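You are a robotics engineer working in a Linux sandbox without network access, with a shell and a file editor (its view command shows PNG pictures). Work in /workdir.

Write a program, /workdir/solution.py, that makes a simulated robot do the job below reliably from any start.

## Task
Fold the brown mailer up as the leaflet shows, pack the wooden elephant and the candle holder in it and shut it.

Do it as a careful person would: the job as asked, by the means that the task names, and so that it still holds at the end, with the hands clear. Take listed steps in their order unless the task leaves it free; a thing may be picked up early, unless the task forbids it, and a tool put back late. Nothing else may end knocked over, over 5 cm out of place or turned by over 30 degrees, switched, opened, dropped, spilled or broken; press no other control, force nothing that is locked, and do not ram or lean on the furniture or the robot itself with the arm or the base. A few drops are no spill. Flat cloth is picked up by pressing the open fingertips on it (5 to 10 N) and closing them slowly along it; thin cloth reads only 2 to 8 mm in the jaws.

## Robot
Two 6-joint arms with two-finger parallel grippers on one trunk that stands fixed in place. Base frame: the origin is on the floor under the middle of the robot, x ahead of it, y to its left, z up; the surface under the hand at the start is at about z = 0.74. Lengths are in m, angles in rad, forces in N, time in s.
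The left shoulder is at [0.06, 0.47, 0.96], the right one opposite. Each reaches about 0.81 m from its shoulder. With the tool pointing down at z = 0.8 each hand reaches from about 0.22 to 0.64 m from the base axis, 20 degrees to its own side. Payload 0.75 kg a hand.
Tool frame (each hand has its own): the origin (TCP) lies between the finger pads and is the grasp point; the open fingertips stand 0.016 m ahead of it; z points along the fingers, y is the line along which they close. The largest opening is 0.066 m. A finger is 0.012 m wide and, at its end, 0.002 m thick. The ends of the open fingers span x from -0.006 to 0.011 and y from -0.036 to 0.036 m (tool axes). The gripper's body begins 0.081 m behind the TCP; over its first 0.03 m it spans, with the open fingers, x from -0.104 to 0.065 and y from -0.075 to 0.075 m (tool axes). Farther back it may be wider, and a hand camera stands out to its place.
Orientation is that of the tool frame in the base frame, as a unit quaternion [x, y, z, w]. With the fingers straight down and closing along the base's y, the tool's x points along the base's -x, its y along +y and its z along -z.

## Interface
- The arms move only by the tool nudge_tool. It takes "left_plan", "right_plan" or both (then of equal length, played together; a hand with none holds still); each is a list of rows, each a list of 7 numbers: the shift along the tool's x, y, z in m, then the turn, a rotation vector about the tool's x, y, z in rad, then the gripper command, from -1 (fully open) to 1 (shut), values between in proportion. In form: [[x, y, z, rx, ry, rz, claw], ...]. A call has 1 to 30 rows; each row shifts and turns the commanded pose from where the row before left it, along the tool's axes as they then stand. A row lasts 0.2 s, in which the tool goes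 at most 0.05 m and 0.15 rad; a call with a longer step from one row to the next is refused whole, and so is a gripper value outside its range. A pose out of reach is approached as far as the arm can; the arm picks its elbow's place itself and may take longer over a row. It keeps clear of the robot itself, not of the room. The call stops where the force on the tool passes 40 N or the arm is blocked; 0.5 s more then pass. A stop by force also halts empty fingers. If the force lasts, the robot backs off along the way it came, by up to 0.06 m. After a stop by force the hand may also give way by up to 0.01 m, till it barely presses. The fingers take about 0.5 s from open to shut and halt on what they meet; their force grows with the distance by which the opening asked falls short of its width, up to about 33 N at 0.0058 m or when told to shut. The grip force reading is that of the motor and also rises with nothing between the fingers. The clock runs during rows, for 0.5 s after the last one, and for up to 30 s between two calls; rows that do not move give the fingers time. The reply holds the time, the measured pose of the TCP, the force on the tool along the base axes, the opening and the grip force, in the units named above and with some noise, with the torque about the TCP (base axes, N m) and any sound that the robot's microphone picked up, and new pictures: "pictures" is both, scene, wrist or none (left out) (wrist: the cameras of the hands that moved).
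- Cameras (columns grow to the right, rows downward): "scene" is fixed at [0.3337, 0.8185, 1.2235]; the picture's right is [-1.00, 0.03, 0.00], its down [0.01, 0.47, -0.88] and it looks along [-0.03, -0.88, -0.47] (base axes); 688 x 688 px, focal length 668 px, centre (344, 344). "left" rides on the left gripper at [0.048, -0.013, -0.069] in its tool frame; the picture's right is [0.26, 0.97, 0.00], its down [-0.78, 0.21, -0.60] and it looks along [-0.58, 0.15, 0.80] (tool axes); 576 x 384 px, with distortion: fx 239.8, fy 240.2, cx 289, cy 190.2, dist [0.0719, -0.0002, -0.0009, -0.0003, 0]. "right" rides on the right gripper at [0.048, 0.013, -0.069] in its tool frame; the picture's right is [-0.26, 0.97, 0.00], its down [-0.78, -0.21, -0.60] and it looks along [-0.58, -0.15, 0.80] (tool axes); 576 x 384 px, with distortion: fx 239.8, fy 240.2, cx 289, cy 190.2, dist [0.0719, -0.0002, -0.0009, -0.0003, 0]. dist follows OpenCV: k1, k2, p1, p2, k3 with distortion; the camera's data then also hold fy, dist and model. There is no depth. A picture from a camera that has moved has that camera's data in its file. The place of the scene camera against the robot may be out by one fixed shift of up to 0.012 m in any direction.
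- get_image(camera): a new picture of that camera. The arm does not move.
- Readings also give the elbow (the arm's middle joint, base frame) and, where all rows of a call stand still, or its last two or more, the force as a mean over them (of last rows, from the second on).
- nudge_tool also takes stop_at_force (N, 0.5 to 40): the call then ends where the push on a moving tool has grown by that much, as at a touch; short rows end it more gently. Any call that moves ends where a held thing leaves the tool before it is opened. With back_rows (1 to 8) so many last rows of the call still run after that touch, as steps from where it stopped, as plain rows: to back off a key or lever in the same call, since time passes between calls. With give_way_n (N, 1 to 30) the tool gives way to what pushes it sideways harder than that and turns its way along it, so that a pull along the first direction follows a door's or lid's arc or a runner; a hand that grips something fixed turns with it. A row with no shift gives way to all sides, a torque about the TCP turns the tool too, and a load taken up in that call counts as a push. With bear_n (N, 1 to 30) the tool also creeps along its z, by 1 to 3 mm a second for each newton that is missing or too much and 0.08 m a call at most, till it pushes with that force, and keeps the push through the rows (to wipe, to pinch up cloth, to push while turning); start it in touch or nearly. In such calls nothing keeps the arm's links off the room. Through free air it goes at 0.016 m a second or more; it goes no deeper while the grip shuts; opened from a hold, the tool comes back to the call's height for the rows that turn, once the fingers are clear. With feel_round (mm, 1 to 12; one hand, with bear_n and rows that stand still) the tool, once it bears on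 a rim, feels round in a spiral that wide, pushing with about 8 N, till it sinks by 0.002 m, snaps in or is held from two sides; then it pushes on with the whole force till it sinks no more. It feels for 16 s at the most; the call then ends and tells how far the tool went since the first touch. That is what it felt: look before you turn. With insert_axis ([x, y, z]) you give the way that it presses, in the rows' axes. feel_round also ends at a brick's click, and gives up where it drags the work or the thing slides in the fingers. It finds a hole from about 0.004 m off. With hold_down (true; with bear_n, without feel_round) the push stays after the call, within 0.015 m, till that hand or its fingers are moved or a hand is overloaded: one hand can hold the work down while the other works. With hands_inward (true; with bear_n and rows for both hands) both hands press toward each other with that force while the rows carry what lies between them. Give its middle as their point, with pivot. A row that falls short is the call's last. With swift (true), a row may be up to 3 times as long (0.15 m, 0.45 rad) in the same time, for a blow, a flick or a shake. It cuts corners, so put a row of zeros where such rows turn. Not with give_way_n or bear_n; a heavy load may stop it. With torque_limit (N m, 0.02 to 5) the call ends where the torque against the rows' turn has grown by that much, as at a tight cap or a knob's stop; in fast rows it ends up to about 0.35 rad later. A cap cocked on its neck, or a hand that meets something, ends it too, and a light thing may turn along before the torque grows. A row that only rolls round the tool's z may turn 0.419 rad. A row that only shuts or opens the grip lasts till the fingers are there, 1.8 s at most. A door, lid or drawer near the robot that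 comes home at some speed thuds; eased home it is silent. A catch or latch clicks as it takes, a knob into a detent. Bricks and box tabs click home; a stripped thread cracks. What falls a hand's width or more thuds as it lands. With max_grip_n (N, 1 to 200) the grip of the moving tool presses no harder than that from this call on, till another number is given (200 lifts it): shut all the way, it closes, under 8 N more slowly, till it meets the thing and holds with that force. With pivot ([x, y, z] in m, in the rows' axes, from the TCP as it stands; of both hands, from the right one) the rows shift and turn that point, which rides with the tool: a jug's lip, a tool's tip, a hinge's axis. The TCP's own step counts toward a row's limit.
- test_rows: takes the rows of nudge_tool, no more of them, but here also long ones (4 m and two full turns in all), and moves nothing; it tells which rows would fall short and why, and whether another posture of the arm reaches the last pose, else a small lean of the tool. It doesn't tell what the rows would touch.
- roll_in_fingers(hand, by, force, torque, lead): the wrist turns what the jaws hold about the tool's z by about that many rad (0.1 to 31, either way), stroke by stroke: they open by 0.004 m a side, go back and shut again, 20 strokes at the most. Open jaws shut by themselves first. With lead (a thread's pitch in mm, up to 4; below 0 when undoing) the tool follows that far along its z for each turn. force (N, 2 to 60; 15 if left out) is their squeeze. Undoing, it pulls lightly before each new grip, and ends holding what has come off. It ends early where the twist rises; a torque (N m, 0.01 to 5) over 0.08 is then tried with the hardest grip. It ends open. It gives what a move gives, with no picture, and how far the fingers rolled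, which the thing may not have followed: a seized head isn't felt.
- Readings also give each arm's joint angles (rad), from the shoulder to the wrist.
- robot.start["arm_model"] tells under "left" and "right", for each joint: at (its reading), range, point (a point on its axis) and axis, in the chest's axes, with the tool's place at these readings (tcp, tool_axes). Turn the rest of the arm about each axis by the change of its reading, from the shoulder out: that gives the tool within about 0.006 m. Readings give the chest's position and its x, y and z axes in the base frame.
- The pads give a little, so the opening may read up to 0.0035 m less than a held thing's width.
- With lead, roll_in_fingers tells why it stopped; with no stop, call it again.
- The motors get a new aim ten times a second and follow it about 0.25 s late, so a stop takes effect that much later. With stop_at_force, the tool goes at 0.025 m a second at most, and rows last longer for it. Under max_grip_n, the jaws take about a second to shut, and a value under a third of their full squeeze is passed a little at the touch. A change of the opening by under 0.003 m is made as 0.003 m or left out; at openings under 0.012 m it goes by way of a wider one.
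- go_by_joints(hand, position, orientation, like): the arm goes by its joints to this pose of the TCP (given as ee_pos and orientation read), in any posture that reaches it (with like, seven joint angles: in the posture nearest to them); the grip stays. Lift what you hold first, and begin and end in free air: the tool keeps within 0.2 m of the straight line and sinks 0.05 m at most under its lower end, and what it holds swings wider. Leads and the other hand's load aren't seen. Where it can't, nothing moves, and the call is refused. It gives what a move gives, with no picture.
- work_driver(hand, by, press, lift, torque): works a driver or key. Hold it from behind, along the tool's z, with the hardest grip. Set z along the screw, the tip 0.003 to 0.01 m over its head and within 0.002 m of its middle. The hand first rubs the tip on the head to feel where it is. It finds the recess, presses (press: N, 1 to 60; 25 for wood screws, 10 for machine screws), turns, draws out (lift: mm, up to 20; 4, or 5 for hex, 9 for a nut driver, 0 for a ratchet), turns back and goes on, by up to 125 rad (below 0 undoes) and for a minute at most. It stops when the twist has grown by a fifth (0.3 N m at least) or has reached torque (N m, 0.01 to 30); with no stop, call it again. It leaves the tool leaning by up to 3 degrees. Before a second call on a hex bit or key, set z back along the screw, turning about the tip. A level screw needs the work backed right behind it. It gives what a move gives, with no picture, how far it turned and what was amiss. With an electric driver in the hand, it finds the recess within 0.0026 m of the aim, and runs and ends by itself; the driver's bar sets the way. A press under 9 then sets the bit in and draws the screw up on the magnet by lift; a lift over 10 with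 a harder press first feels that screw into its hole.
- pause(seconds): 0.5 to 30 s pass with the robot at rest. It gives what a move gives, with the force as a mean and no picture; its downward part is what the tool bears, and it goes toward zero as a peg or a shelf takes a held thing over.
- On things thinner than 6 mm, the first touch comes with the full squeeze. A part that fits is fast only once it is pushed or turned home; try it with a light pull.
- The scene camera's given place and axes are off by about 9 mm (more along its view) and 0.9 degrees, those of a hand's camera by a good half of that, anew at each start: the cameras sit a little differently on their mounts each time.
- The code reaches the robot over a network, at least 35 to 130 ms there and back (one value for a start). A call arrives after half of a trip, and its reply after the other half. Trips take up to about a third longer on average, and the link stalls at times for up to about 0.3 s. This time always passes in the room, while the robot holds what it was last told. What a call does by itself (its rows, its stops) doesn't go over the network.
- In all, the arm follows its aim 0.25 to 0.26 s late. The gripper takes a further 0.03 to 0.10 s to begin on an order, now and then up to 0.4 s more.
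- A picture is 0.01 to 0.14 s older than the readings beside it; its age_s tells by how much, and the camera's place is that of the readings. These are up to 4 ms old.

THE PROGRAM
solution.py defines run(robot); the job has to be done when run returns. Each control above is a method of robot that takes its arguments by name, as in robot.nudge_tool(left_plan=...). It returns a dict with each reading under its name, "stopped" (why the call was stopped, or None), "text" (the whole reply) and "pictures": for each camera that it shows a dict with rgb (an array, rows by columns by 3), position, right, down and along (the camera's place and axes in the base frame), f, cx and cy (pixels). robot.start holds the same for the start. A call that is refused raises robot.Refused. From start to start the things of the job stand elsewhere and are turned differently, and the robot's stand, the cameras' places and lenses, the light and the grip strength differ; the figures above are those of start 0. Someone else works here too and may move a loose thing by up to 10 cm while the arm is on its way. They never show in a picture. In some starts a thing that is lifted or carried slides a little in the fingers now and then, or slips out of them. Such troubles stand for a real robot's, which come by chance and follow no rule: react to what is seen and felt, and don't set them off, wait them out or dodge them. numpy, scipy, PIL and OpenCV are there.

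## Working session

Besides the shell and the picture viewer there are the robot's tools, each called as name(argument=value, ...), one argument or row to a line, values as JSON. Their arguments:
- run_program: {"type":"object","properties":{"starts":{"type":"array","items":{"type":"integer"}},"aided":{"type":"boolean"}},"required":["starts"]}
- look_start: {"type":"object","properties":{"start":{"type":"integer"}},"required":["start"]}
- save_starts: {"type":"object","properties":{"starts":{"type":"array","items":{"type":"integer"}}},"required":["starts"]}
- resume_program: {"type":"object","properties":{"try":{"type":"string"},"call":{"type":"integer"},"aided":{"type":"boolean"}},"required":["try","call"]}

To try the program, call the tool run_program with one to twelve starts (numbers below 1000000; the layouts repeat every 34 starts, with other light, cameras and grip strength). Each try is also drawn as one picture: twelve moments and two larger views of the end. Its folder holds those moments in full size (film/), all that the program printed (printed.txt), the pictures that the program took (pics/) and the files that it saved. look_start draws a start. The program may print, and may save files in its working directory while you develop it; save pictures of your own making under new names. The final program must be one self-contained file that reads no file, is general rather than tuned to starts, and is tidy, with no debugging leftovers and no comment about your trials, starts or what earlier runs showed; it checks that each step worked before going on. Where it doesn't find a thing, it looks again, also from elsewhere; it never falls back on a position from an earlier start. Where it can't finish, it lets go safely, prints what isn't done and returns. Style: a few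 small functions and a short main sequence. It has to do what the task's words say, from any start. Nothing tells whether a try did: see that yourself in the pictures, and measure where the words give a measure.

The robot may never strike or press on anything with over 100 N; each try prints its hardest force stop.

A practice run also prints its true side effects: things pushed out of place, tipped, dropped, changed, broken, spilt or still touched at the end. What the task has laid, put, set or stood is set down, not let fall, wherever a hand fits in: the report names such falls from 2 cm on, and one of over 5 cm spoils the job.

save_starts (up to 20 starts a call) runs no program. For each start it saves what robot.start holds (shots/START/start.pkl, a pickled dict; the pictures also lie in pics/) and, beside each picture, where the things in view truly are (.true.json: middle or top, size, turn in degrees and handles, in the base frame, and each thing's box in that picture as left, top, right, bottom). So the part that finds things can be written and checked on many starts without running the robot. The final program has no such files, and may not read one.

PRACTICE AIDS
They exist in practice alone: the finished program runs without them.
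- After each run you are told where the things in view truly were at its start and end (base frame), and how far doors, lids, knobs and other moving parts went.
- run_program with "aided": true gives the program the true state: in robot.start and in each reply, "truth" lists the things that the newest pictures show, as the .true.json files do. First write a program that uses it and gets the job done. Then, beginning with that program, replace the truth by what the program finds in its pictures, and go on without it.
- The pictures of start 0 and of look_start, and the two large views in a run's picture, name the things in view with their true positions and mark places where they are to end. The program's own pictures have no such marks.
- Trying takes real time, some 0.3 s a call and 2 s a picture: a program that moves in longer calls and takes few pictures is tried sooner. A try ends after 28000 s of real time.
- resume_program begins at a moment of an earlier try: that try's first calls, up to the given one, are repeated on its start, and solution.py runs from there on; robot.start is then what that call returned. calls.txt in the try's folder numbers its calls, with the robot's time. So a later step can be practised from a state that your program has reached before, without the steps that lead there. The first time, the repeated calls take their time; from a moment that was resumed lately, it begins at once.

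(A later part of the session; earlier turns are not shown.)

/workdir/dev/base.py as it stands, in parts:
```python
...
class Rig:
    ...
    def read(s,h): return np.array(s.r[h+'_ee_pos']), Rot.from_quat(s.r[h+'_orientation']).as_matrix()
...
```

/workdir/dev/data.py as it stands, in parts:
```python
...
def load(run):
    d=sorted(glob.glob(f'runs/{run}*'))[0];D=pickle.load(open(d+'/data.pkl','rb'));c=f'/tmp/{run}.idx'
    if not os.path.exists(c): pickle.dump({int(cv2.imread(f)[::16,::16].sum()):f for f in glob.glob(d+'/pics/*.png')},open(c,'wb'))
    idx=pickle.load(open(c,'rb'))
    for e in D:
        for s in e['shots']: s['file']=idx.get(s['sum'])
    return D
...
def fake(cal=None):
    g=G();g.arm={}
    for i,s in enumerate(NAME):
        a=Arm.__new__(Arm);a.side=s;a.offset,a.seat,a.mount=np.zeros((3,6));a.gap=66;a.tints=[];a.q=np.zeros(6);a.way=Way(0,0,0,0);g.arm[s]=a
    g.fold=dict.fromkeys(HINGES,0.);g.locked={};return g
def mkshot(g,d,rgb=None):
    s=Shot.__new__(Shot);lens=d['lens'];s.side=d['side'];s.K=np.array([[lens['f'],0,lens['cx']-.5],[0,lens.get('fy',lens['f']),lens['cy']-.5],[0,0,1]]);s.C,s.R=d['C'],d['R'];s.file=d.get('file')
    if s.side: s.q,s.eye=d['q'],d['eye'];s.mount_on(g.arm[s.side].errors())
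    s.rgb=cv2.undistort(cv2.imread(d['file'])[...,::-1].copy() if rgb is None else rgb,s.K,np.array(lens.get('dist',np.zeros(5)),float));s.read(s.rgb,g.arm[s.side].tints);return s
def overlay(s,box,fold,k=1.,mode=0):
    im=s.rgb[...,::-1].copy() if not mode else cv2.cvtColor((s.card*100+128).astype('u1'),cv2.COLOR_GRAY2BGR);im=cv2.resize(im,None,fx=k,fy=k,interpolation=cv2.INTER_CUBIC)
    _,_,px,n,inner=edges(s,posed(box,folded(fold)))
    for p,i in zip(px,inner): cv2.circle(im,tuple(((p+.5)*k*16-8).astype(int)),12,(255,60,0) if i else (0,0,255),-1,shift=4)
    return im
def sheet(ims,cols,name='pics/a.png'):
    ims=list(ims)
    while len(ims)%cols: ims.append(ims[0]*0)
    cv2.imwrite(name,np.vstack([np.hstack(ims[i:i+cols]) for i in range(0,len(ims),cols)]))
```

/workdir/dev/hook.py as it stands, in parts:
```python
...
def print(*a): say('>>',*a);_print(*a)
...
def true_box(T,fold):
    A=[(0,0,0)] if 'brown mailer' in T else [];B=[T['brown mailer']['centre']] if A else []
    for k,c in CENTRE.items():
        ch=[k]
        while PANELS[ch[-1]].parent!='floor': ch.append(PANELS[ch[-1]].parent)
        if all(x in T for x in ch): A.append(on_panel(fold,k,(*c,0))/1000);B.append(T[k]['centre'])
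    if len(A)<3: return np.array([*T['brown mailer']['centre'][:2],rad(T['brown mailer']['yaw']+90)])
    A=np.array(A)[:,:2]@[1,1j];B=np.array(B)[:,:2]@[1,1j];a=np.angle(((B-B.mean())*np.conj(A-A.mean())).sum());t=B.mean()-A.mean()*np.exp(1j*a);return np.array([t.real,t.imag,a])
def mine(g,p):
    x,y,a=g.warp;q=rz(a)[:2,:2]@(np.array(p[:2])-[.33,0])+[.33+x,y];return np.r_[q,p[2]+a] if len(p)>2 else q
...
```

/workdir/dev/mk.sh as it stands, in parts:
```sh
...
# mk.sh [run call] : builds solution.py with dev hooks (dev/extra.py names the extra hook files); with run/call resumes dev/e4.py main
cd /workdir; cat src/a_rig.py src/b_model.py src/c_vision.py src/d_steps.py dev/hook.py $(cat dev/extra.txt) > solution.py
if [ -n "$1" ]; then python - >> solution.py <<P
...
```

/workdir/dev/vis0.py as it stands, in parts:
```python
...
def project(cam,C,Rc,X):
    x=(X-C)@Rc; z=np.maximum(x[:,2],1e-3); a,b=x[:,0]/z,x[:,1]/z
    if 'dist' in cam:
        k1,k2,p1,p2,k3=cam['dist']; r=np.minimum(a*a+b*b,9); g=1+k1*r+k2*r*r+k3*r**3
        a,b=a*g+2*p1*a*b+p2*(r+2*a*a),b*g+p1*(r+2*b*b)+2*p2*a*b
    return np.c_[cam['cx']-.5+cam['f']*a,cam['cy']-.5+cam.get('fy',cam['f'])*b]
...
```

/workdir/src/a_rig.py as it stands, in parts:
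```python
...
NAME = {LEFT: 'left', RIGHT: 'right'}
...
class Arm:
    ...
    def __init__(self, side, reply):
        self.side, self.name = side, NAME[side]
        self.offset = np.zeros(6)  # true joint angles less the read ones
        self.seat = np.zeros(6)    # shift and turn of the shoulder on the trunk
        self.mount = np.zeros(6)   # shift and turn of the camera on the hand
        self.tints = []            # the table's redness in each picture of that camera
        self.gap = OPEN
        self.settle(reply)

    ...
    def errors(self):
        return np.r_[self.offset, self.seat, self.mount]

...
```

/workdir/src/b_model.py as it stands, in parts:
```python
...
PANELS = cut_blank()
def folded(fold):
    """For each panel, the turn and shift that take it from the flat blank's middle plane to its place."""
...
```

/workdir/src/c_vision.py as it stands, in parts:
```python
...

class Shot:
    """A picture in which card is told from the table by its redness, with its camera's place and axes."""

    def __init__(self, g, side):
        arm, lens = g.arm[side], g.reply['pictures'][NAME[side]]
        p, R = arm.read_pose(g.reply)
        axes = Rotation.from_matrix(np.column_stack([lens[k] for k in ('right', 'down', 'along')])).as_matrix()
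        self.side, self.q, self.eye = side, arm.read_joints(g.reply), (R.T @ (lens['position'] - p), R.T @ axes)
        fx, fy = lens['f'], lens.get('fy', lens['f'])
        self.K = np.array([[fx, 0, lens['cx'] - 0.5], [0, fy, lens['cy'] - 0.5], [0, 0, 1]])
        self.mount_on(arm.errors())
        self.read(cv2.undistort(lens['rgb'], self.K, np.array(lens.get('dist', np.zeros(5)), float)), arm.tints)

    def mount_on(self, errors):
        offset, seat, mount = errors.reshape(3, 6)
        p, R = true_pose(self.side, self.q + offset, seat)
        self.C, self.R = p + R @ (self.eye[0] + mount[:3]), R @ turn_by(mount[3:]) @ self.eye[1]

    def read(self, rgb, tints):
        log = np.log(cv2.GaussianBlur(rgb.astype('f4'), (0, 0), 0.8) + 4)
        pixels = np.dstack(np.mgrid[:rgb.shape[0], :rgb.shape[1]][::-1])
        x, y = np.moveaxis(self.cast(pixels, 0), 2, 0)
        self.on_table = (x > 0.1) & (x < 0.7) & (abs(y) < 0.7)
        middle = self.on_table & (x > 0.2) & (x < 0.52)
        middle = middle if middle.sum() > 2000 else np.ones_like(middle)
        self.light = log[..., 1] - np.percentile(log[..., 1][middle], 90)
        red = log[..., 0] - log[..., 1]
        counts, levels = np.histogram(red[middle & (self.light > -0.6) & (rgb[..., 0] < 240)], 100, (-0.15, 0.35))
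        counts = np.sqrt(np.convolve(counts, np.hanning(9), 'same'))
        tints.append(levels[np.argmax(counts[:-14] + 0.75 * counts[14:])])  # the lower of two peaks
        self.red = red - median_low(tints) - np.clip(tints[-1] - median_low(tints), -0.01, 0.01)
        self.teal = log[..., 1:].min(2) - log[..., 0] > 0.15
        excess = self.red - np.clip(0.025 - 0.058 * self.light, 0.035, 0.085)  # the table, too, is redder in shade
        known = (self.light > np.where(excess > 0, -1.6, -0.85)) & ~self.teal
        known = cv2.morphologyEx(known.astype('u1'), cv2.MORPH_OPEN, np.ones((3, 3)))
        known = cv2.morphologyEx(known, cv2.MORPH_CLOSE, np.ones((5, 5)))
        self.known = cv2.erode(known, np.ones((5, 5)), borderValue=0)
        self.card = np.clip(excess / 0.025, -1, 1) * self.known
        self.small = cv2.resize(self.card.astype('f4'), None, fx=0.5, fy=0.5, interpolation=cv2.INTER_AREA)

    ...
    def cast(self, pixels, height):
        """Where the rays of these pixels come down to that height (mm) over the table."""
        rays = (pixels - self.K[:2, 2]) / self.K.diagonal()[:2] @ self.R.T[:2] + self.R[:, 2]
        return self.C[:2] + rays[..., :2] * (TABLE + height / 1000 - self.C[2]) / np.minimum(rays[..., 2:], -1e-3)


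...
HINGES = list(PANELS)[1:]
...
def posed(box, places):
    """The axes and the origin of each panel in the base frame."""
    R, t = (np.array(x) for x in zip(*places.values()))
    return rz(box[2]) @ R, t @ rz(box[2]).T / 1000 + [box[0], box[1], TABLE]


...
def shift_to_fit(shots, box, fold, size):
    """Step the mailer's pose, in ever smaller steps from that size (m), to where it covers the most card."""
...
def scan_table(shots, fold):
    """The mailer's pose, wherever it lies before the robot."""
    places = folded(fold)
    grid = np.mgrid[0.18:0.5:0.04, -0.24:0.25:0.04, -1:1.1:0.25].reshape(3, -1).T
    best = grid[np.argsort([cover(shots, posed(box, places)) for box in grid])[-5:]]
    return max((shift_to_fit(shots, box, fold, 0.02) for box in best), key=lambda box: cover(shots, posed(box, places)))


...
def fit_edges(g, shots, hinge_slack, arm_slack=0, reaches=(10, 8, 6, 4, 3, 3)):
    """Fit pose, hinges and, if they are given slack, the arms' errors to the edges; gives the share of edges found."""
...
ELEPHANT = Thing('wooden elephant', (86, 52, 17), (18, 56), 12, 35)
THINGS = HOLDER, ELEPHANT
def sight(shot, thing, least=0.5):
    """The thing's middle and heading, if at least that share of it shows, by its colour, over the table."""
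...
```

run_program(
  starts=[1032,1056,1075,1062],
  aided=true,
)

```text
start 1032: the program ran to its end; ended at 90 s after 90 calls; force stops 0; side effects: none; picture: runs/106_start1032/film.png
truly, at the start (base frame, m): brown mailer middle [0.309, 0.073, 0.741], turned -72.0 degrees; wooden elephant middle [0.295, 0.397, 0.748], turned 111.0 degrees; brown mailer inside top [0.313, 0.075, 0.743], turned -72.0 degrees; candle holder middle [0.306, -0.282, 0.75], turned -96.0 degrees; brown mailer right wall top middle [0.358, -0.077, 0.741], turned to 0.0 degrees (shut 90.0, open 0.0); brown mailer right outer wall middle [0.347, -0.045, 0.741], turned to -0.0 degrees (shut 90.0, open 0.0); brown mailer right inner wall middle [0.368, -0.109, 0.741], turned to 0.0 degrees (shut 90.0, open 0.0); brown mailer right front ear middle [0.261, -0.064, 0.741], turned to -0.0 degrees (shut 90.0, open 0.0); brown mailer right back ear middle [0.429, -0.01, 0.741], turned to 0.0 degrees (shut 90.0, open 0.0); brown mailer front wall middle [0.224, 0.046, 0.741], turned to 0.0 degrees (shut 90.0, open 0.0); brown mailer back wall middle [0.395, 0.101, 0.741], turned to -0.0 degrees (shut 90.0, open 0.0); brown mailer right lid wing middle [0.511, 0.028, 0.741], turned to 0.0 degrees (shut 90.0, open 0.0); brown mailer left lid wing middle [0.447, 0.227, 0.741], turned to 0.0 degrees (shut 90.0, open 0.0); brown mailer left back ear middle [0.358, 0.211, 0.741], turned to 0.0 degrees (shut 90.0, open 0.0); brown mailer lid middle [0.478, 0.128, 0.741], turned to -0.0 degrees (shut 90.0, open 0.0); brown mailer left inner wall middle [0.251, 0.255, 0.741], turned to 0.0 degrees (shut 90.0, open 0.0)
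truly, at the end (base frame, m): brown mailer middle [0.309, 0.073, 0.741], turned -72.0 degrees; wooden elephant middle [0.295, 0.397, 0.748], turned 111.0 degrees; brown mailer inside top [0.313, 0.075, 0.743], turned -72.0 degrees; candle holder middle [0.306, -0.282, 0.75], turned -96.0 degrees; brown mailer left inner wall middle [0.251, 0.255, 0.741], turned to 0.0 degrees (shut 90.0, open 0.0); brown mailer left wall top middle [0.261, 0.224, 0.741], turned to 0.0 degrees (shut 90.0, open 0.0); brown mailer left outer wall middle [0.272, 0.191, 0.741], turned to -0.0 degrees (shut 90.0, open 0.0); brown mailer left back ear middle [0.358, 0.211, 0.741], turned to 0.0 degrees (shut 90.0, open 0.0); brown mailer left front ear middle [0.19, 0.157, 0.741], turned to -0.0 degrees (shut 90.0, open 0.0); brown mailer left lid wing middle [0.447, 0.227, 0.741], turned to 0.0 degrees (shut 90.0, open 0.0); brown mailer right inner wall middle [0.368, -0.109, 0.741], turned to 0.0 degrees (shut 90.0, open 0.0); brown mailer back wall middle [0.395, 0.101, 0.741], turned to -0.0 degrees (shut 90.0, open 0.0); brown mailer right front ear middle [0.261, -0.064, 0.741], turned to -0.0 degrees (shut 90.0, open 0.0); brown mailer right wall top middle [0.358, -0.077, 0.741], turned to 0.0 degrees (shut 90.0, open 0.0); brown mailer lid middle [0.478, 0.128, 0.741], turned to -0.0 degrees (shut 90.0, open 0.0); brown mailer front wall middle [0.224, 0.046, 0.741], turned to 0.0 degrees (shut 90.0, open 0.0)
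truly, parts that move: brown mailer right wall top turns from 90 (shut) to 0 (open) degrees: 0 at the start, 0 to 0 on the way, 0 at the end; brown mailer right outer wall turns from 90 (shut) to 0 (open) degrees: -0 at the start, -0 to -0 on the way, -0 at the end; brown mailer right inner wall turns from 90 (shut) to 0 (open) degrees: 0 at the start, 0 to 0 on the way, 0 at the end; brown mailer right front ear turns from 90 (shut) to 0 (open) degrees: -0 at the start, -0 to -0 on the way, -0 at the end; brown mailer right back ear turns from 90 (shut) to 0 (open) degrees: 0 at the start, 0 to 0 on the way, 0 at the end; brown mailer front wall turns from 90 (shut) to 0 (open) degrees: 0 at the start, 0 to 0 on the way, 0 at the end; brown mailer back wall turns from 90 (shut) to 0 (open) degrees: -0 at the start, -0 to -0 on the way, -0 at the end; brown mailer right lid wing turns from 90 (shut) to 0 (open) degrees: 0 at the start, 0 to 0 on the way, 0 at the end
The mailer is folded, packed and shut.

start 1056: the program ran to its end; ended at 95 s after 90 calls; force stops 0; side effects: none; picture: runs/106_start1056/film.png
truly, at the start (base frame, m): brown mailer middle [0.241, 0.026, 0.741], turned -72.0 degrees; wooden elephant middle [0.297, 0.448, 0.748], turned 67.0 degrees; brown mailer inside top [0.245, 0.027, 0.743], turned -72.0 degrees; candle holder middle [0.331, -0.235, 0.75], turned -82.0 degrees; brown mailer right outer wall middle [0.279, -0.092, 0.741], turned to -0.0 degrees (shut 90.0, open 0.0); brown mailer right wall top middle [0.289, -0.125, 0.741], turned to 0.0 degrees (shut 90.0, open 0.0); brown mailer right back ear middle [0.36, -0.058, 0.741], turned to 0.0 degrees (shut 90.0, open 0.0); brown mailer right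 inner wall middle [0.299, -0.156, 0.741], turned to 0.0 degrees (shut 90.0, open 0.0); brown mailer left lid wing middle [0.38, 0.179, 0.741], turned to 0.0 degrees (shut 90.0, open 0.0); brown mailer right front ear middle [0.192, -0.112, 0.741], turned to -0.0 degrees (shut 90.0, open 0.0); brown mailer left back ear middle [0.29, 0.163, 0.741], turned to 0.0 degrees (shut 90.0, open 0.0); brown mailer back wall middle [0.327, 0.053, 0.741], turned to -0.0 degrees (shut 90.0, open 0.0); brown mailer front wall middle [0.156, -0.001, 0.741], turned to 0.0 degrees (shut 90.0, open 0.0); brown mailer left inner wall middle [0.184, 0.208, 0.741], turned to 0.0 degrees (shut 90.0, open 0.0); brown mailer left wall top middle [0.194, 0.176, 0.741], turned to 0.0 degrees (shut 90.0, open 0.0); brown mailer right lid wing middle [0.443, -0.02, 0.741], turned to 0.0 degrees (shut 90.0, open 0.0)
truly, at the end (base frame, m): brown mailer middle [0.241, 0.026, 0.741], turned -72.0 degrees; wooden elephant middle [0.297, 0.448, 0.748], turned 67.0 degrees; brown mailer inside top [0.245, 0.027, 0.743], turned -72.0 degrees; candle holder middle [0.331, -0.235, 0.75], turned -82.0 degrees; brown mailer left inner wall middle [0.184, 0.208, 0.741], turned to 0.0 degrees (shut 90.0, open 0.0); brown mailer left wall top middle [0.194, 0.176, 0.741], turned to 0.0 degrees (shut 90.0, open 0.0); brown mailer left back ear middle [0.29, 0.163, 0.741], turned to 0.0 degrees (shut 90.0, open 0.0); brown mailer right inner wall middle [0.299, -0.156, 0.741], turned to 0.0 degrees (shut 90.0, open 0.0); brown mailer left lid wing middle [0.38, 0.179, 0.741], turned to 0.0 degrees (shut 90.0, open 0.0); brown mailer left outer wall middle [0.204, 0.144, 0.741], turned to -0.0 degrees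 (shut 90.0, open 0.0); brown mailer right wall top middle [0.289, -0.125, 0.741], turned to 0.0 degrees (shut 90.0, open 0.0); brown mailer right front ear middle [0.192, -0.112, 0.741], turned to -0.0 degrees (shut 90.0, open 0.0); brown mailer right outer wall middle [0.279, -0.092, 0.741], turned to -0.0 degrees (shut 90.0, open 0.0); brown mailer back wall middle [0.327, 0.053, 0.741], turned to -0.0 degrees (shut 90.0, open 0.0); brown mailer lid middle [0.41, 0.079, 0.741], turned to -0.0 degrees (shut 90.0, open 0.0); brown mailer right back ear middle [0.36, -0.058, 0.741], turned to 0.0 degrees (shut 90.0, open 0.0)
truly, parts that move: brown mailer right outer wall turns from 90 (shut) to 0 (open) degrees: -0 at the start, -0 to -0 on the way, -0 at the end; brown mailer right wall top turns from 90 (shut) to 0 (open) degrees: 0 at the start, 0 to 0 on the way, 0 at the end; brown mailer right back ear turns from 90 (shut) to 0 (open) degrees: 0 at the start, 0 to 0 on the way, 0 at the end; brown mailer right inner wall turns from 90 (shut) to 0 (open) degrees: 0 at the start, 0 to 0 on the way, 0 at the end; brown mailer left lid wing turns from 90 (shut) to 0 (open) degrees: 0 at the start, 0 to 0 on the way, 0 at the end; brown mailer right front ear turns from 90 (shut) to 0 (open) degrees: -0 at the start, -0 to -0 on the way, -0 at the end; brown mailer left back ear turns from 90 (shut) to 0 (open) degrees: 0 at the start, 0 to 0 on the way, 0 at the end; brown mailer back wall turns from 90 (shut) to 0 (open) degrees: -0 at the start, -0 to -0 on the way, -0 at the end
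The mailer is folded, packed and shut.

start 1075: the program ran to its end; ended at 83 s after 76 calls; force stops 0; side effects: none; picture: runs/106_start1075/film.png
truly, at the start (base frame, m): brown mailer middle [0.339, -0.061, 0.741], turned -67.0 degrees; wooden elephant middle [0.398, 0.263, 0.748], turned -174.0 degrees; brown mailer inside top [0.343, -0.059, 0.743], turned -67.0 degrees; candle holder middle [0.431, -0.339, 0.75], turned -94.0 degrees; brown mailer right wall top middle [0.401, -0.206, 0.741], turned to 0.0 degrees (shut 90.0, open 0.0); brown mailer right outer wall middle [0.388, -0.175, 0.741], turned to -0.0 degrees (shut 90.0, open 0.0); brown mailer right inner wall middle [0.414, -0.237, 0.741], turned to 0.0 degrees (shut 90.0, open 0.0); brown mailer right front ear middle [0.304, -0.202, 0.741], turned to -0.0 degrees (shut 90.0, open 0.0); brown mailer right back ear middle [0.466, -0.133, 0.741], turned to 0.0 degrees (shut 90.0, open 0.0); brown mailer left back ear middle [0.375, 0.081, 0.741], turned to 0.0 degrees (shut 90.0, open 0.0); brown mailer left outer wall middle [0.291, 0.053, 0.741], turned to -0.0 degrees (shut 90.0, open 0.0); brown mailer left wall top middle [0.278, 0.085, 0.741], turned to 0.0 degrees (shut 90.0, open 0.0); brown mailer left inner wall middle [0.265, 0.115, 0.741], turned to 0.0 degrees (shut 90.0, open 0.0); brown mailer front wall middle [0.257, -0.096, 0.741], turned to 0.0 degrees (shut 90.0, open 0.0); brown mailer back wall middle [0.422, -0.026, 0.741], turned to -0.0 degrees (shut 90.0, open 0.0); brown mailer left lid wing middle [0.463, 0.105, 0.741], turned to 0.0 degrees (shut 90.0, open 0.0)
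truly, at the end (base frame, m): brown mailer middle [0.339, -0.061, 0.741], turned -67.0 degrees; wooden elephant middle [0.398, 0.263, 0.748], turned -174.0 degrees; brown mailer inside top [0.343, -0.059, 0.743], turned -67.0 degrees; candle holder middle [0.431, -0.339, 0.75], turned -94.0 degrees; brown mailer right front ear middle [0.304, -0.202, 0.741], turned to -0.0 degrees (shut 90.0, open 0.0); brown mailer right inner wall middle [0.414, -0.237, 0.741], turned to 0.0 degrees (shut 90.0, open 0.0); brown mailer right wall top middle [0.401, -0.206, 0.741], turned to 0.0 degrees (shut 90.0, open 0.0); brown mailer right outer wall middle [0.388, -0.175, 0.741], turned to -0.0 degrees (shut 90.0, open 0.0); brown mailer left inner wall middle [0.265, 0.115, 0.741], turned to 0.0 degrees (shut 90.0, open 0.0); brown mailer front wall middle [0.257, -0.096, 0.741], turned to 0.0 degrees (shut 90.0, open 0.0); brown mailer left wall top middle [0.278, 0.085, 0.741], turned to 0.0 degrees (shut 90.0, open 0.0); brown mailer right back ear middle [0.466, -0.133, 0.741], turned to 0.0 degrees (shut 90.0, open 0.0); brown mailer left back ear middle [0.375, 0.081, 0.741], turned to 0.0 degrees (shut 90.0, open 0.0); brown mailer left lid wing middle [0.463, 0.105, 0.741], turned to 0.0 degrees (shut 90.0, open 0.0); brown mailer left outer wall middle [0.291, 0.053, 0.741], turned to -0.0 degrees (shut 90.0, open 0.0)
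truly, parts that move: brown mailer right wall top turns from 90 (shut) to 0 (open) degrees: 0 at the start, 0 to 0 on the way, 0 at the end; brown mailer right outer wall turns from 90 (shut) to 0 (open) degrees: -0 at the start, -0 to -0 on the way, -0 at the end; brown mailer right inner wall turns from 90 (shut) to 0 (open) degrees: 0 at the start, 0 to 0 on the way, 0 at the end; brown mailer right front ear turns from 90 (shut) to 0 (open) degrees: -0 at the start, -0 to -0 on the way, -0 at the end; brown mailer right back ear turns from 90 (shut) to 0 (open) degrees: 0 at the start, 0 to 0 on the way, 0 at the end; brown mailer left back ear turns from 90 (shut) to 0 (open) degrees: 0 at the start, 0 to 0 on the way, 0 at the end; brown mailer left outer wall turns from 90 (shut) to 0 (open) degrees: -0 at the start, -0 to -0 on the way, -0 at the end; brown mailer left wall top turns from 90 (shut) to 0 (open) degrees: 0 at the start, 0 to 0 on the way, 0 at the end
The mailer is folded, packed and shut.

start 1062: the program ran to its end; ended at 84 s after 76 calls; force stops 0; side effects: none; picture: runs/106_start1062/film.png
truly, at the start (base frame, m): brown mailer middle [0.256, 0.086, 0.741], turned -67.0 degrees; wooden elephant middle [0.306, 0.4, 0.748], turned 175.0 degrees; brown mailer inside top [0.26, 0.087, 0.743], turned -67.0 degrees; candle holder middle [0.328, -0.244, 0.75], turned -83.0 degrees; brown mailer left lid wing middle [0.379, 0.252, 0.741], turned to 0.0 degrees (shut 90.0, open 0.0); brown mailer right outer wall middle [0.305, -0.028, 0.741], turned to -0.0 degrees (shut 90.0, open 0.0); brown mailer right wall top middle [0.318, -0.059, 0.741], turned to 0.0 degrees (shut 90.0, open 0.0); brown mailer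 right front ear middle [0.22, -0.056, 0.741], turned to -0.0 degrees (shut 90.0, open 0.0); brown mailer right inner wall middle [0.331, -0.09, 0.741], turned to 0.0 degrees (shut 90.0, open 0.0); brown mailer tuck flap middle [0.497, 0.188, 0.741], turned to -0.0 degrees (shut 90.0, open 0.0); brown mailer right back ear middle [0.383, 0.013, 0.741], turned to 0.0 degrees (shut 90.0, open 0.0); brown mailer front wall middle [0.174, 0.051, 0.741], turned to 0.0 degrees (shut 90.0, open 0.0); brown mailer lid middle [0.419, 0.155, 0.741], turned to -0.0 degrees (shut 90.0, open 0.0); brown mailer left back ear middle [0.292, 0.227, 0.741], turned to 0.0 degrees (shut 90.0, open 0.0); brown mailer back wall middle [0.339, 0.121, 0.741], turned to -0.0 degrees (shut 90.0, open 0.0); brown mailer right lid wing middle [0.461, 0.059, 0.741], turned to 0.0 degrees (shut 90.0, open 0.0)
truly, at the end (base frame, m): brown mailer middle [0.256, 0.086, 0.741], turned -67.0 degrees; wooden elephant middle [0.306, 0.4, 0.748], turned 175.0 degrees; brown mailer inside top [0.26, 0.087, 0.743], turned -67.0 degrees; candle holder middle [0.328, -0.244, 0.75], turned -83.0 degrees; brown mailer left back ear middle [0.292, 0.227, 0.741], turned to 0.0 degrees (shut 90.0, open 0.0); brown mailer left lid wing middle [0.379, 0.252, 0.741], turned to 0.0 degrees (shut 90.0, open 0.0); brown mailer left inner wall middle [0.181, 0.262, 0.741], turned to 0.0 degrees (shut 90.0, open 0.0); brown mailer left wall top middle [0.194, 0.231, 0.741], turned to 0.0 degrees (shut 90.0, open 0.0); brown mailer left outer wall middle [0.208, 0.2, 0.741], turned to -0.0 degrees (shut 90.0, open 0.0); brown mailer lid middle [0.419, 0.155, 0.741], turned to -0.0 degrees (shut 90.0, open 0.0);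 brown mailer back wall middle [0.339, 0.121, 0.741], turned to -0.0 degrees (shut 90.0, open 0.0); brown mailer tuck flap middle [0.497, 0.188, 0.741], turned to -0.0 degrees (shut 90.0, open 0.0); brown mailer right inner wall middle [0.331, -0.09, 0.741], turned to 0.0 degrees (shut 90.0, open 0.0); brown mailer right wall top middle [0.318, -0.059, 0.741], turned to 0.0 degrees (shut 90.0, open 0.0); brown mailer right front ear middle [0.22, -0.056, 0.741], turned to -0.0 degrees (shut 90.0, open 0.0)
truly, parts that move: brown mailer left lid wing turns from 90 (shut) to 0 (open) degrees: 0 at the start, 0 to 0 on the way, 0 at the end; brown mailer right outer wall turns from 90 (shut) to 0 (open) degrees: -0 at the start, -0 to -0 on the way, -0 at the end; brown mailer right wall top turns from 90 (shut) to 0 (open) degrees: 0 at the start, 0 to 0 on the way, 0 at the end; brown mailer right front ear turns from 90 (shut) to 0 (open) degrees: -0 at the start, -0 to -0 on the way, -0 at the end; brown mailer right inner wall turns from 90 (shut) to 0 (open) degrees: 0 at the start, 0 to 0 on the way, 0 at the end; brown mailer tuck flap turns from 90 (shut) to 0 (open) degrees: -0 at the start, -0 to -0 on the way, -0 at the end; brown mailer right back ear turns from 90 (shut) to 0 (open) degrees: 0 at the start, 0 to 0 on the way, 0 at the end; brown mailer front wall turns from 90 (shut) to 0 (open) degrees: 0 at the start, 0 to 0 on the way, 0 at the end
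The mailer is folded, packed and shut.
```

```bash
cd /workdir; for d in runs/106*; do echo $d; grep -v "^>>\|real" $d/out.txt; done; python - <<'P'
exec(open('/workdir/dev/data.py').read())
ims=[]
for r,k in ('106_start1032',0),('106_start1056',0),('106_start1075',10):
    D=load(r);e=D[0];g=fake();S=[mkshot(g,d) for d in e['shots'][:20]];print(r,[np.round(g.arm[s].tints,2) for s in NAME])
    th=[mkshot(g,x['shots'][0]) for x in D[1:]];th=[s for s in th if s.side==S[k].side]
    ims+=[cv2.resize(s.rgb[...,::-1],None,fx=.66,fy=.66,interpolation=cv2.INTER_AREA) for s in (S[k+1],S[k+2],S[k+5],th[0])]
sheet(ims,4)
P
```

```text
runs/106_start1032
cal [0.09] [ 34.  345.4 -25. ] warp [-330.7  277.7  -42.8] [0. 0. 0. 0. 0. 0.] [0. 0. 0. 0. 0. 0.]
#71 sight candle -1 [ 0.305 -0.288] err [ 515. -375.    0.]
#76 sight wooden 1 None err None
#80 sight wooden -1 None err None
#85 sight wooden 1 None err None
#90 sight wooden -1 [0.308 0.376] err [  64. -217.   -6.]
runs/106_start1056
cal [0.97] [244.3  27.1  17.9] warp [3.2 1.8 0.4] [-0.3  0.5 -0.6 -0.6  0.6 -0.8] [ 0.6  0.1  0.2 -0.8 -2.4  1.7]
#76 sight wooden 1 None err None
#80 sight wooden -1 None err None
#85 sight wooden 1 None err None
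runs/106_start1062
cal [0.97] [259.6  86.2  23.1] warp [3.5 0.5 0. ] [ 0.3  0.1  0.1 -1.1 -1.3  0.2] [-0.7 -0.1  0.6  2.4 -1.7 -2.9]
runs/106_start1075
cal [0.] [-95.  135.   51.9] warp [-462.6  183.6   28.8] [0. 0. 0. 0. 0. 0.] [0. 0. 0. 0. 0. 0.]
#71 sight candle -1 [ 0.433 -0.327] err [ 314. -263.   -0.]
#76 sight wooden 1 [0.396 0.299] err [ 596. -148.   -2.]
106_start1032 [array([0.17, 0.09, 0.16, 0.1 , 0.16, 0.16, 0.17, 0.16, 0.09, 0.09], dtype=float32), array([0.1, 0.1, 0.1, 0.1, 0.1, 0.1, 0.1, 0.1, 0.1, 0.1], dtype=float32)]
106_start1056 [array([0.12, 0.12, 0.12, 0.19, 0.19, 0.18, 0.12, 0.12, 0.11, 0.18], dtype=float32), array([0.1 , 0.1 , 0.12, 0.11, 0.11, 0.1 , 0.1 , 0.1 , 0.1 , 0.1 ], dtype=float32)]
106_start1075 [array([0.11, 0.11, 0.11, 0.1 , 0.11, 0.11, 0.11, 0.11, 0.11, 0.1 ], dtype=float32), array([0.2 , 0.2 , 0.14, 0.14, 0.2 , 0.2 , 0.2 , 0.2 , 0.2 , 0.2 ], dtype=float32)]
```

View /workdir/pics/a.png

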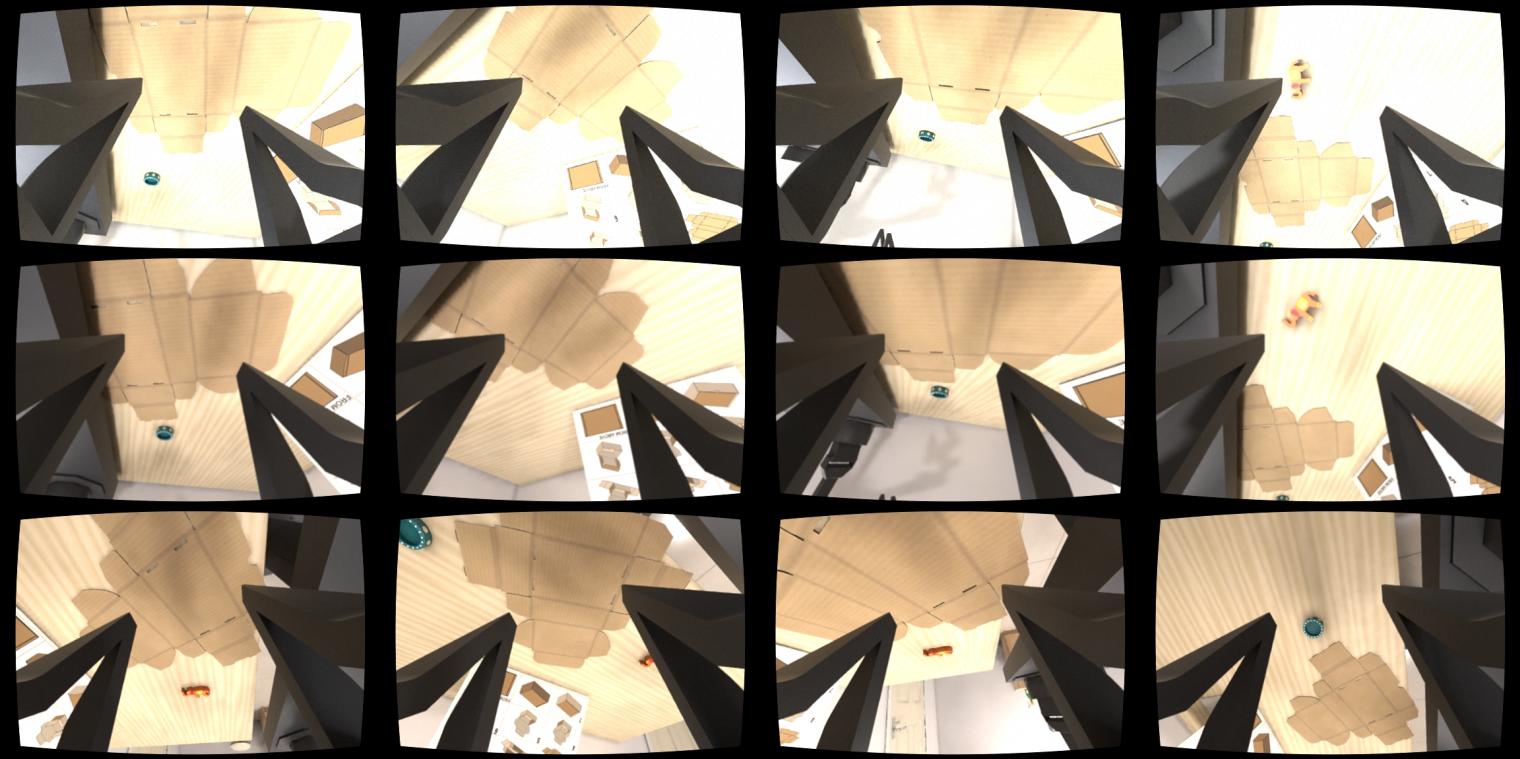

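```bash
cd /workdir; cat > dev/clip.py <<'P'
exec(open('/workdir/dev/data.py').read())
def mask_of(s,box,fold):
    pose=posed(box,folded(fold));m=np.zeros(s.red.shape,'u1')
    for p,R,t in zip(PANELS.values(),*pose): cv2.fillPoly(m,[s.project(np.c_[p.outline,0*p.outline[:,0]]@R.T/1000+t).round().astype('i4')],1)
    return m
ims=[]
for r,k in ('106_start1032',0),('106_start1056',0),('106_start1075',10),('100_start147',10),('100_start144',0),('100_start147',0):
    D=load(r);e=D[0];g=fake();tb=true_box(e['T'],g.fold);X=[];Y=[]
    for d in e['shots'][k:k+10]:
        s=mkshot(g,d);m=mask_of(s,tb,g.fold);b=cv2.GaussianBlur(s.rgb.astype('f4'),(0,0),.8);log=np.log(b+4)
        x=s.cast(np.dstack(np.mgrid[:384,:576][::-1]),0)[...,0];ok=(s.known>0)&s.on_table&(x<.52)&(x>.23)&(s.light>-.7)
        for kk,y in ((cv2.erode(m,np.ones((41,41)))>0)&ok,1),((cv2.dilate(m,np.ones((41,41)))==0)&ok,0):
            F=np.c_[(log[...,0]-log[...,1])[kk],(log[...,1]-log[...,2])[kk],b[kk]][::3];X.append(F);Y.append(np.full(len(F),y))
    X=np.vstack(X);Y=np.concatenate(Y);u=X[:,2]<240
    print(r,k,[(y,np.median(X[u&(Y==y)],0)[:2].round(3).tolist(),np.std(X[u&(Y==y)],0)[:2].round(3).tolist(),round(u[Y==y].mean(),2)) for y in(0,1)])
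    for i,j,rg in (0,3,[[-.05,.3],[100,260]]),(1,3,[[0,.4],[100,260]]):
        im=np.zeros((240,380,3),'u1')
        for y,c in (0,1),(1,2): H=np.histogram2d(X[Y==y,j],X[Y==y,i],(240,380),rg[::-1])[0];im[...,c]=np.clip(np.log1p(H)*70,0,255)[::-1]
        cv2.putText(im,f'{r[9:]} {k} '+('red','yellow')[i]+' vs G',(3,232),0,.5,(255,255,255),1);ims.append(im)
sheet(ims,4)
P
python dev/clip.py
```

```text
106_start1032 0 [(0, [0.00800000037997961, 0.13199999928474426], [0.11500000208616257, 0.07400000095367432], np.float64(0.01)), (1, [0.16699999570846558, 0.2720000147819519], [0.013000000268220901, 0.014000000432133675], np.float64(0.27))]
106_start1056 0 [(0, [0.12700000405311584, 0.20399999618530273], [0.012000000104308128, 0.01600000075995922], np.float64(0.28)), (1, [0.19200000166893005, 0.2770000100135803], [0.014000000432133675, 0.013000000268220901], np.float64(0.89))]
106_start1075 10 [(0, [0.1420000046491623, 0.22699999809265137], [0.05700000002980232, 0.07199999690055847], np.float64(0.21)), (1, [0.20800000429153442, 0.30000001192092896], [0.012000000104308128, 0.012000000104308128], np.float64(0.99))]
100_start147 10 [(0, [0.09799999743700027, 0.20600000023841858], [0.08699999749660492, 0.12399999797344208], np.float64(0.06)), (1, [0.16200000047683716, 0.26600000262260437], [0.010999999940395355, 0.010999999940395355], np.float64(0.98))]
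100_start144 0 [(0, [0.10599999874830246, 0.1679999977350235], [0.012000000104308128, 0.017000000923871994], np.float64(1.0)), (1, [0.1770000010728836, 0.25099998712539673], [0.012000000104308128, 0.012000000104308128], np.float64(1.0))]
100_start147 0 [(0, [0.08900000154972076, 0.1860000044107437], [0.05700000002980232, 0.07800000160932541], np.float64(1.0)), (1, [0.16500000655651093, 0.2770000100135803], [0.010999999940395355, 0.012000000104308128], np.float64(1.0))]
```

View /workdir/pics/a.png

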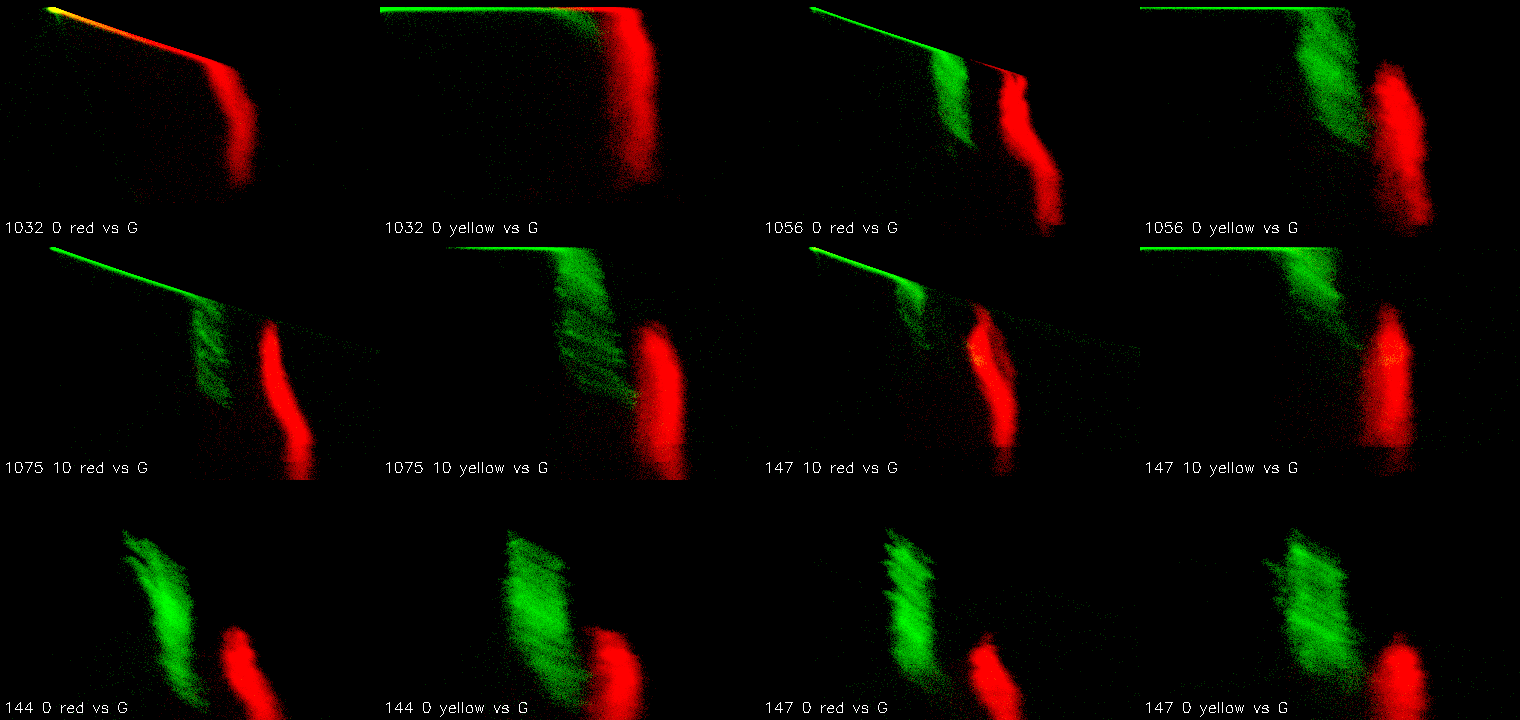

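```bash
cd /workdir; python - <<'P'
s=open('src/c_vision.py').read()
a=s.index('    def read(self, rgb, tints):');b=s.index('        self.teal =')
s=s[:a]+'''    def read(self, rgb, arm):
        rgb = cv2.GaussianBlur(rgb.astype('f4'), (0, 0), 0.8)
        log = np.log(rgb + 4)
        pixels = np.dstack(np.mgrid[:rgb.shape[0], :rgb.shape[1]][::-1])
        x, y = np.moveaxis(self.cast(pixels, 0), 2, 0)
        self.on_table = (x > 0.1) & (x < 0.6) & (abs(y) < 0.7)
        middle = self.on_table & (x > 0.2) & (x < 0.52)
        middle = middle if middle.sum() > 2000 else np.ones_like(middle)
        self.light = log[..., 1] - np.percentile(log[..., 1][middle], 90)
        self.red = redness(log, rgb > 245, middle & (self.light > -0.6), arm)
'''+s[b:]
s=s.replace("float)), arm.tints)","float)), arm)")
s=s.replace('''class Shot:
''','''def steadied(history, value):
    """Note the value, and give it back kept near the median of its kind."""
    history.append(value)
    return median_low(history) + np.clip(value - median_low(history), -0.01, 0.01)


def redness(log, clipped, lit, arm):
    """How much redder than the table each pixel is; where its red is clipped, its yellowness stands in."""
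    red, yellow = log[..., 0] - log[..., 1], log[..., 1] - log[..., 2]
    surplus = steadied(arm.surpluses, np.median(np.r_[(yellow - red)[lit & ~clipped[..., 0]], 0.09]))
    red = np.where(clipped[..., 0], np.maximum(red, yellow - surplus), red)
    counts, levels = np.histogram(red[lit & ~clipped[..., 1]], 100, (-0.15, 0.35))
    counts = np.sqrt(np.convolve(counts, np.hanning(9), 'same'))
    card = 1.25 if clipped[lit, 1].mean() > 0.05 else 0.75  # a lone peak is the card's only if the table is washed out
    return red - steadied(arm.tints, levels[np.argmax(counts[:-14] + card * counts[14:])])


class Shot:
''')
open('src/c_vision.py','w').write(s)
s=open('src/a_rig.py').read()
s=s.replace("""        self.tints = []            # the table's redness in each picture of that camera
""","""        self.tints = []            # the table's redness in each picture of that camera
        self.surpluses = []        # and how much more yellow than red it is
""")
open('src/a_rig.py','w').write(s)
s=open('dev/data.py').read()
s=s.replace("a.tints=[];","a.tints=[];a.surpluses=[];").replace("s.read(s.rgb,g.arm[s.side].tints)","s.read(s.rgb,g.arm[s.side])")
open('dev/data.py','w').write(s)
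P
cat > dev/resurvey.py <<'P'
# resurvey.py run ... : the survey and the sightings, offline
exec(open('/workdir/dev/data.py').read())
from multiprocessing import Pool
def one(r):
    D=load(r);e=D[0];g=fake();tb=true_box(e['T'],g.fold);S=[mkshot(g,d) for d in e['shots'][:20]]
    g.box=shift_to_fit(S,scan_table(S[:2]+S[10:12],g.fold),g.fold,.01);q=fit_edges(g,S,np.zeros(len(HINGES)),1,(30,25,20,15,10,6,4,3,3))
    g.warp=np.r_[0,0,g.box[2]-tb[2]];g.warp[:2]=g.box[:2]-mine(g,tb)[:2]
    o=f'{r} q{q:.2f} warp {(g.warp*[1000,1000,57.3]).round(1)} '+' '.join(str((np.array(x)*100).round().astype(int)) for s in NAME for x in(g.arm[s].tints,g.arm[s].surpluses))+'\n    '+' '.join(str(np.degrees(g.arm[s].offset).round(1)) for s in NAME)
    for x in D[1:]:
        if x['kind']=='thing':
            t=[t for t in THINGS if t.name==x['name']][0];s=mkshot(g,x['shots'][0]);v=sight(s,t,x['least']);T=e['T'][t.name]
            o+=f"\n    {t.name[:6]} {s.side} "+str(v and np.r_[(v[0]-mine(g,T['centre'][:2]))*1000,(t is ELEPHANT)*((v[1]-T['yaw']+90)%180-90)].round())
    k=int(np.median(S[10].rgb)>np.median(S[0].rgb))*10
    for s in S: s.mount_on(g.arm[s.side].errors())
    return o,[overlay(S[k+i],g.box,g.fold,.66,1) for i in(0,1,2,5)]
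R=Pool(4).map(one,sys.argv[1:])
for o,_ in R: print(o)
sheet([i for _,I in R for i in I],4)
P
nproc; OMP_NUM_THREADS=1 python dev/resurvey.py 106_start1032 106_start1056 106_start1075 106_start1062 100_start147 100_start144
```

```text
2
106_start1032 q0.88 warp [ 3.1 -0.1  0.1] [10  9  9  9  9  8 10 10  9  8] [10 10 11 10 11 12 10 10 11 11] [10 10 10 10 10 10 10 10 10 10] [13 13 13 14 14 13 13 13 14 13]
    [-0.3  0.5 -0.5 -0.  -0.2  2.1] [-0.3  0.3  0.1  1.  -1.1 -1.1]
    candle -1 [-0.  3.  0.]
    wooden 1 None
    wooden -1 None
    wooden 1 None
    wooden -1 [ 2.  2. -6.]
106_start1056 q0.99 warp [2.9 2.  0.4] [12 12 12 12 12 11 12 12 11 11] [7 7 7 7 7 9 9 9 9 9] [10 10 12 11 11 10 10 10 10 10] [8 8 6 7 7 8 9 8 9 8]
    [-0.3  0.3 -0.4 -0.6  0.6 -0.8] [ 0.7  0.1  0.2 -0.8 -2.4  1.7]
    candle -1 [ 0.  3. -0.]
    wooden 1 None
    wooden -1 None
    wooden 1 None
    wooden -1 [-1.  1.  3.]
106_start1075 q0.98 warp [ 3.4 -3.2 -0.4] [11 11 11 10 11 11 11 11 11 10] [ 9  9 10  9 10 10 10 10 10 10] [13 13 13 14 14 13 13 14 13 13] [9 9 9 9 9 9 9 9 9 9]
    [-1.2 -0.1 -0.5  4.8 -0.8 -1.1] [ 0.   0.5 -0.3 -1.7  0.2 -0. ]
    candle -1 [ 0.  2. -0.]
    wooden 1 [ 1.  1. -2.]
106_start1062 q0.97 warp [3.5 0.5 0.1] [15 15 15 15 15 14 14 14 14 14] [6 7 7 7 6 8 8 8 8 8] [12 12 12 12 12 11 12 12 11 12] [9 8 7 9 9 9 9 9 9 9]
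    [ 0.4  0.1  0.1 -1.2 -1.3  0.2] [-0.7 -0.1  0.6  2.4 -1.7 -2.9]
    candle -1 [-0.  6. -0.]
    wooden 1 [ 2. -2.  4.]
100_start147 q0.97 warp [-2.1 -4.2 -0.4] [ 9  9  8  8  9  9 10  9  9  9] [10  9 11 11 11 10 10 11 11 10] [ 8  8  8  8  8  8 10  9  8  8] [10 10 11 11 11 10  9 10 10 11]
    [-0.7 -0.1 -0.2  2.8  0.9 -0.8] [ 0.9 -0.2 -0.4 -4.4  1.5  1.2]
100_start144 q0.97 warp [2.9 1.3 0.1] [11 11 10 10 10 10 10 10 10 10] [6 7 8 8 6 6 6 7 6 7] [10 10 10 11 11 10 10 11 10 10] [8 8 9 8 8 8 8 8 8 8]
    [ 0.2  0.1  0.  -1.2 -1.3 -0.3] [-0.7 -0.3  0.5  2.5 -1.6 -2.8]
```

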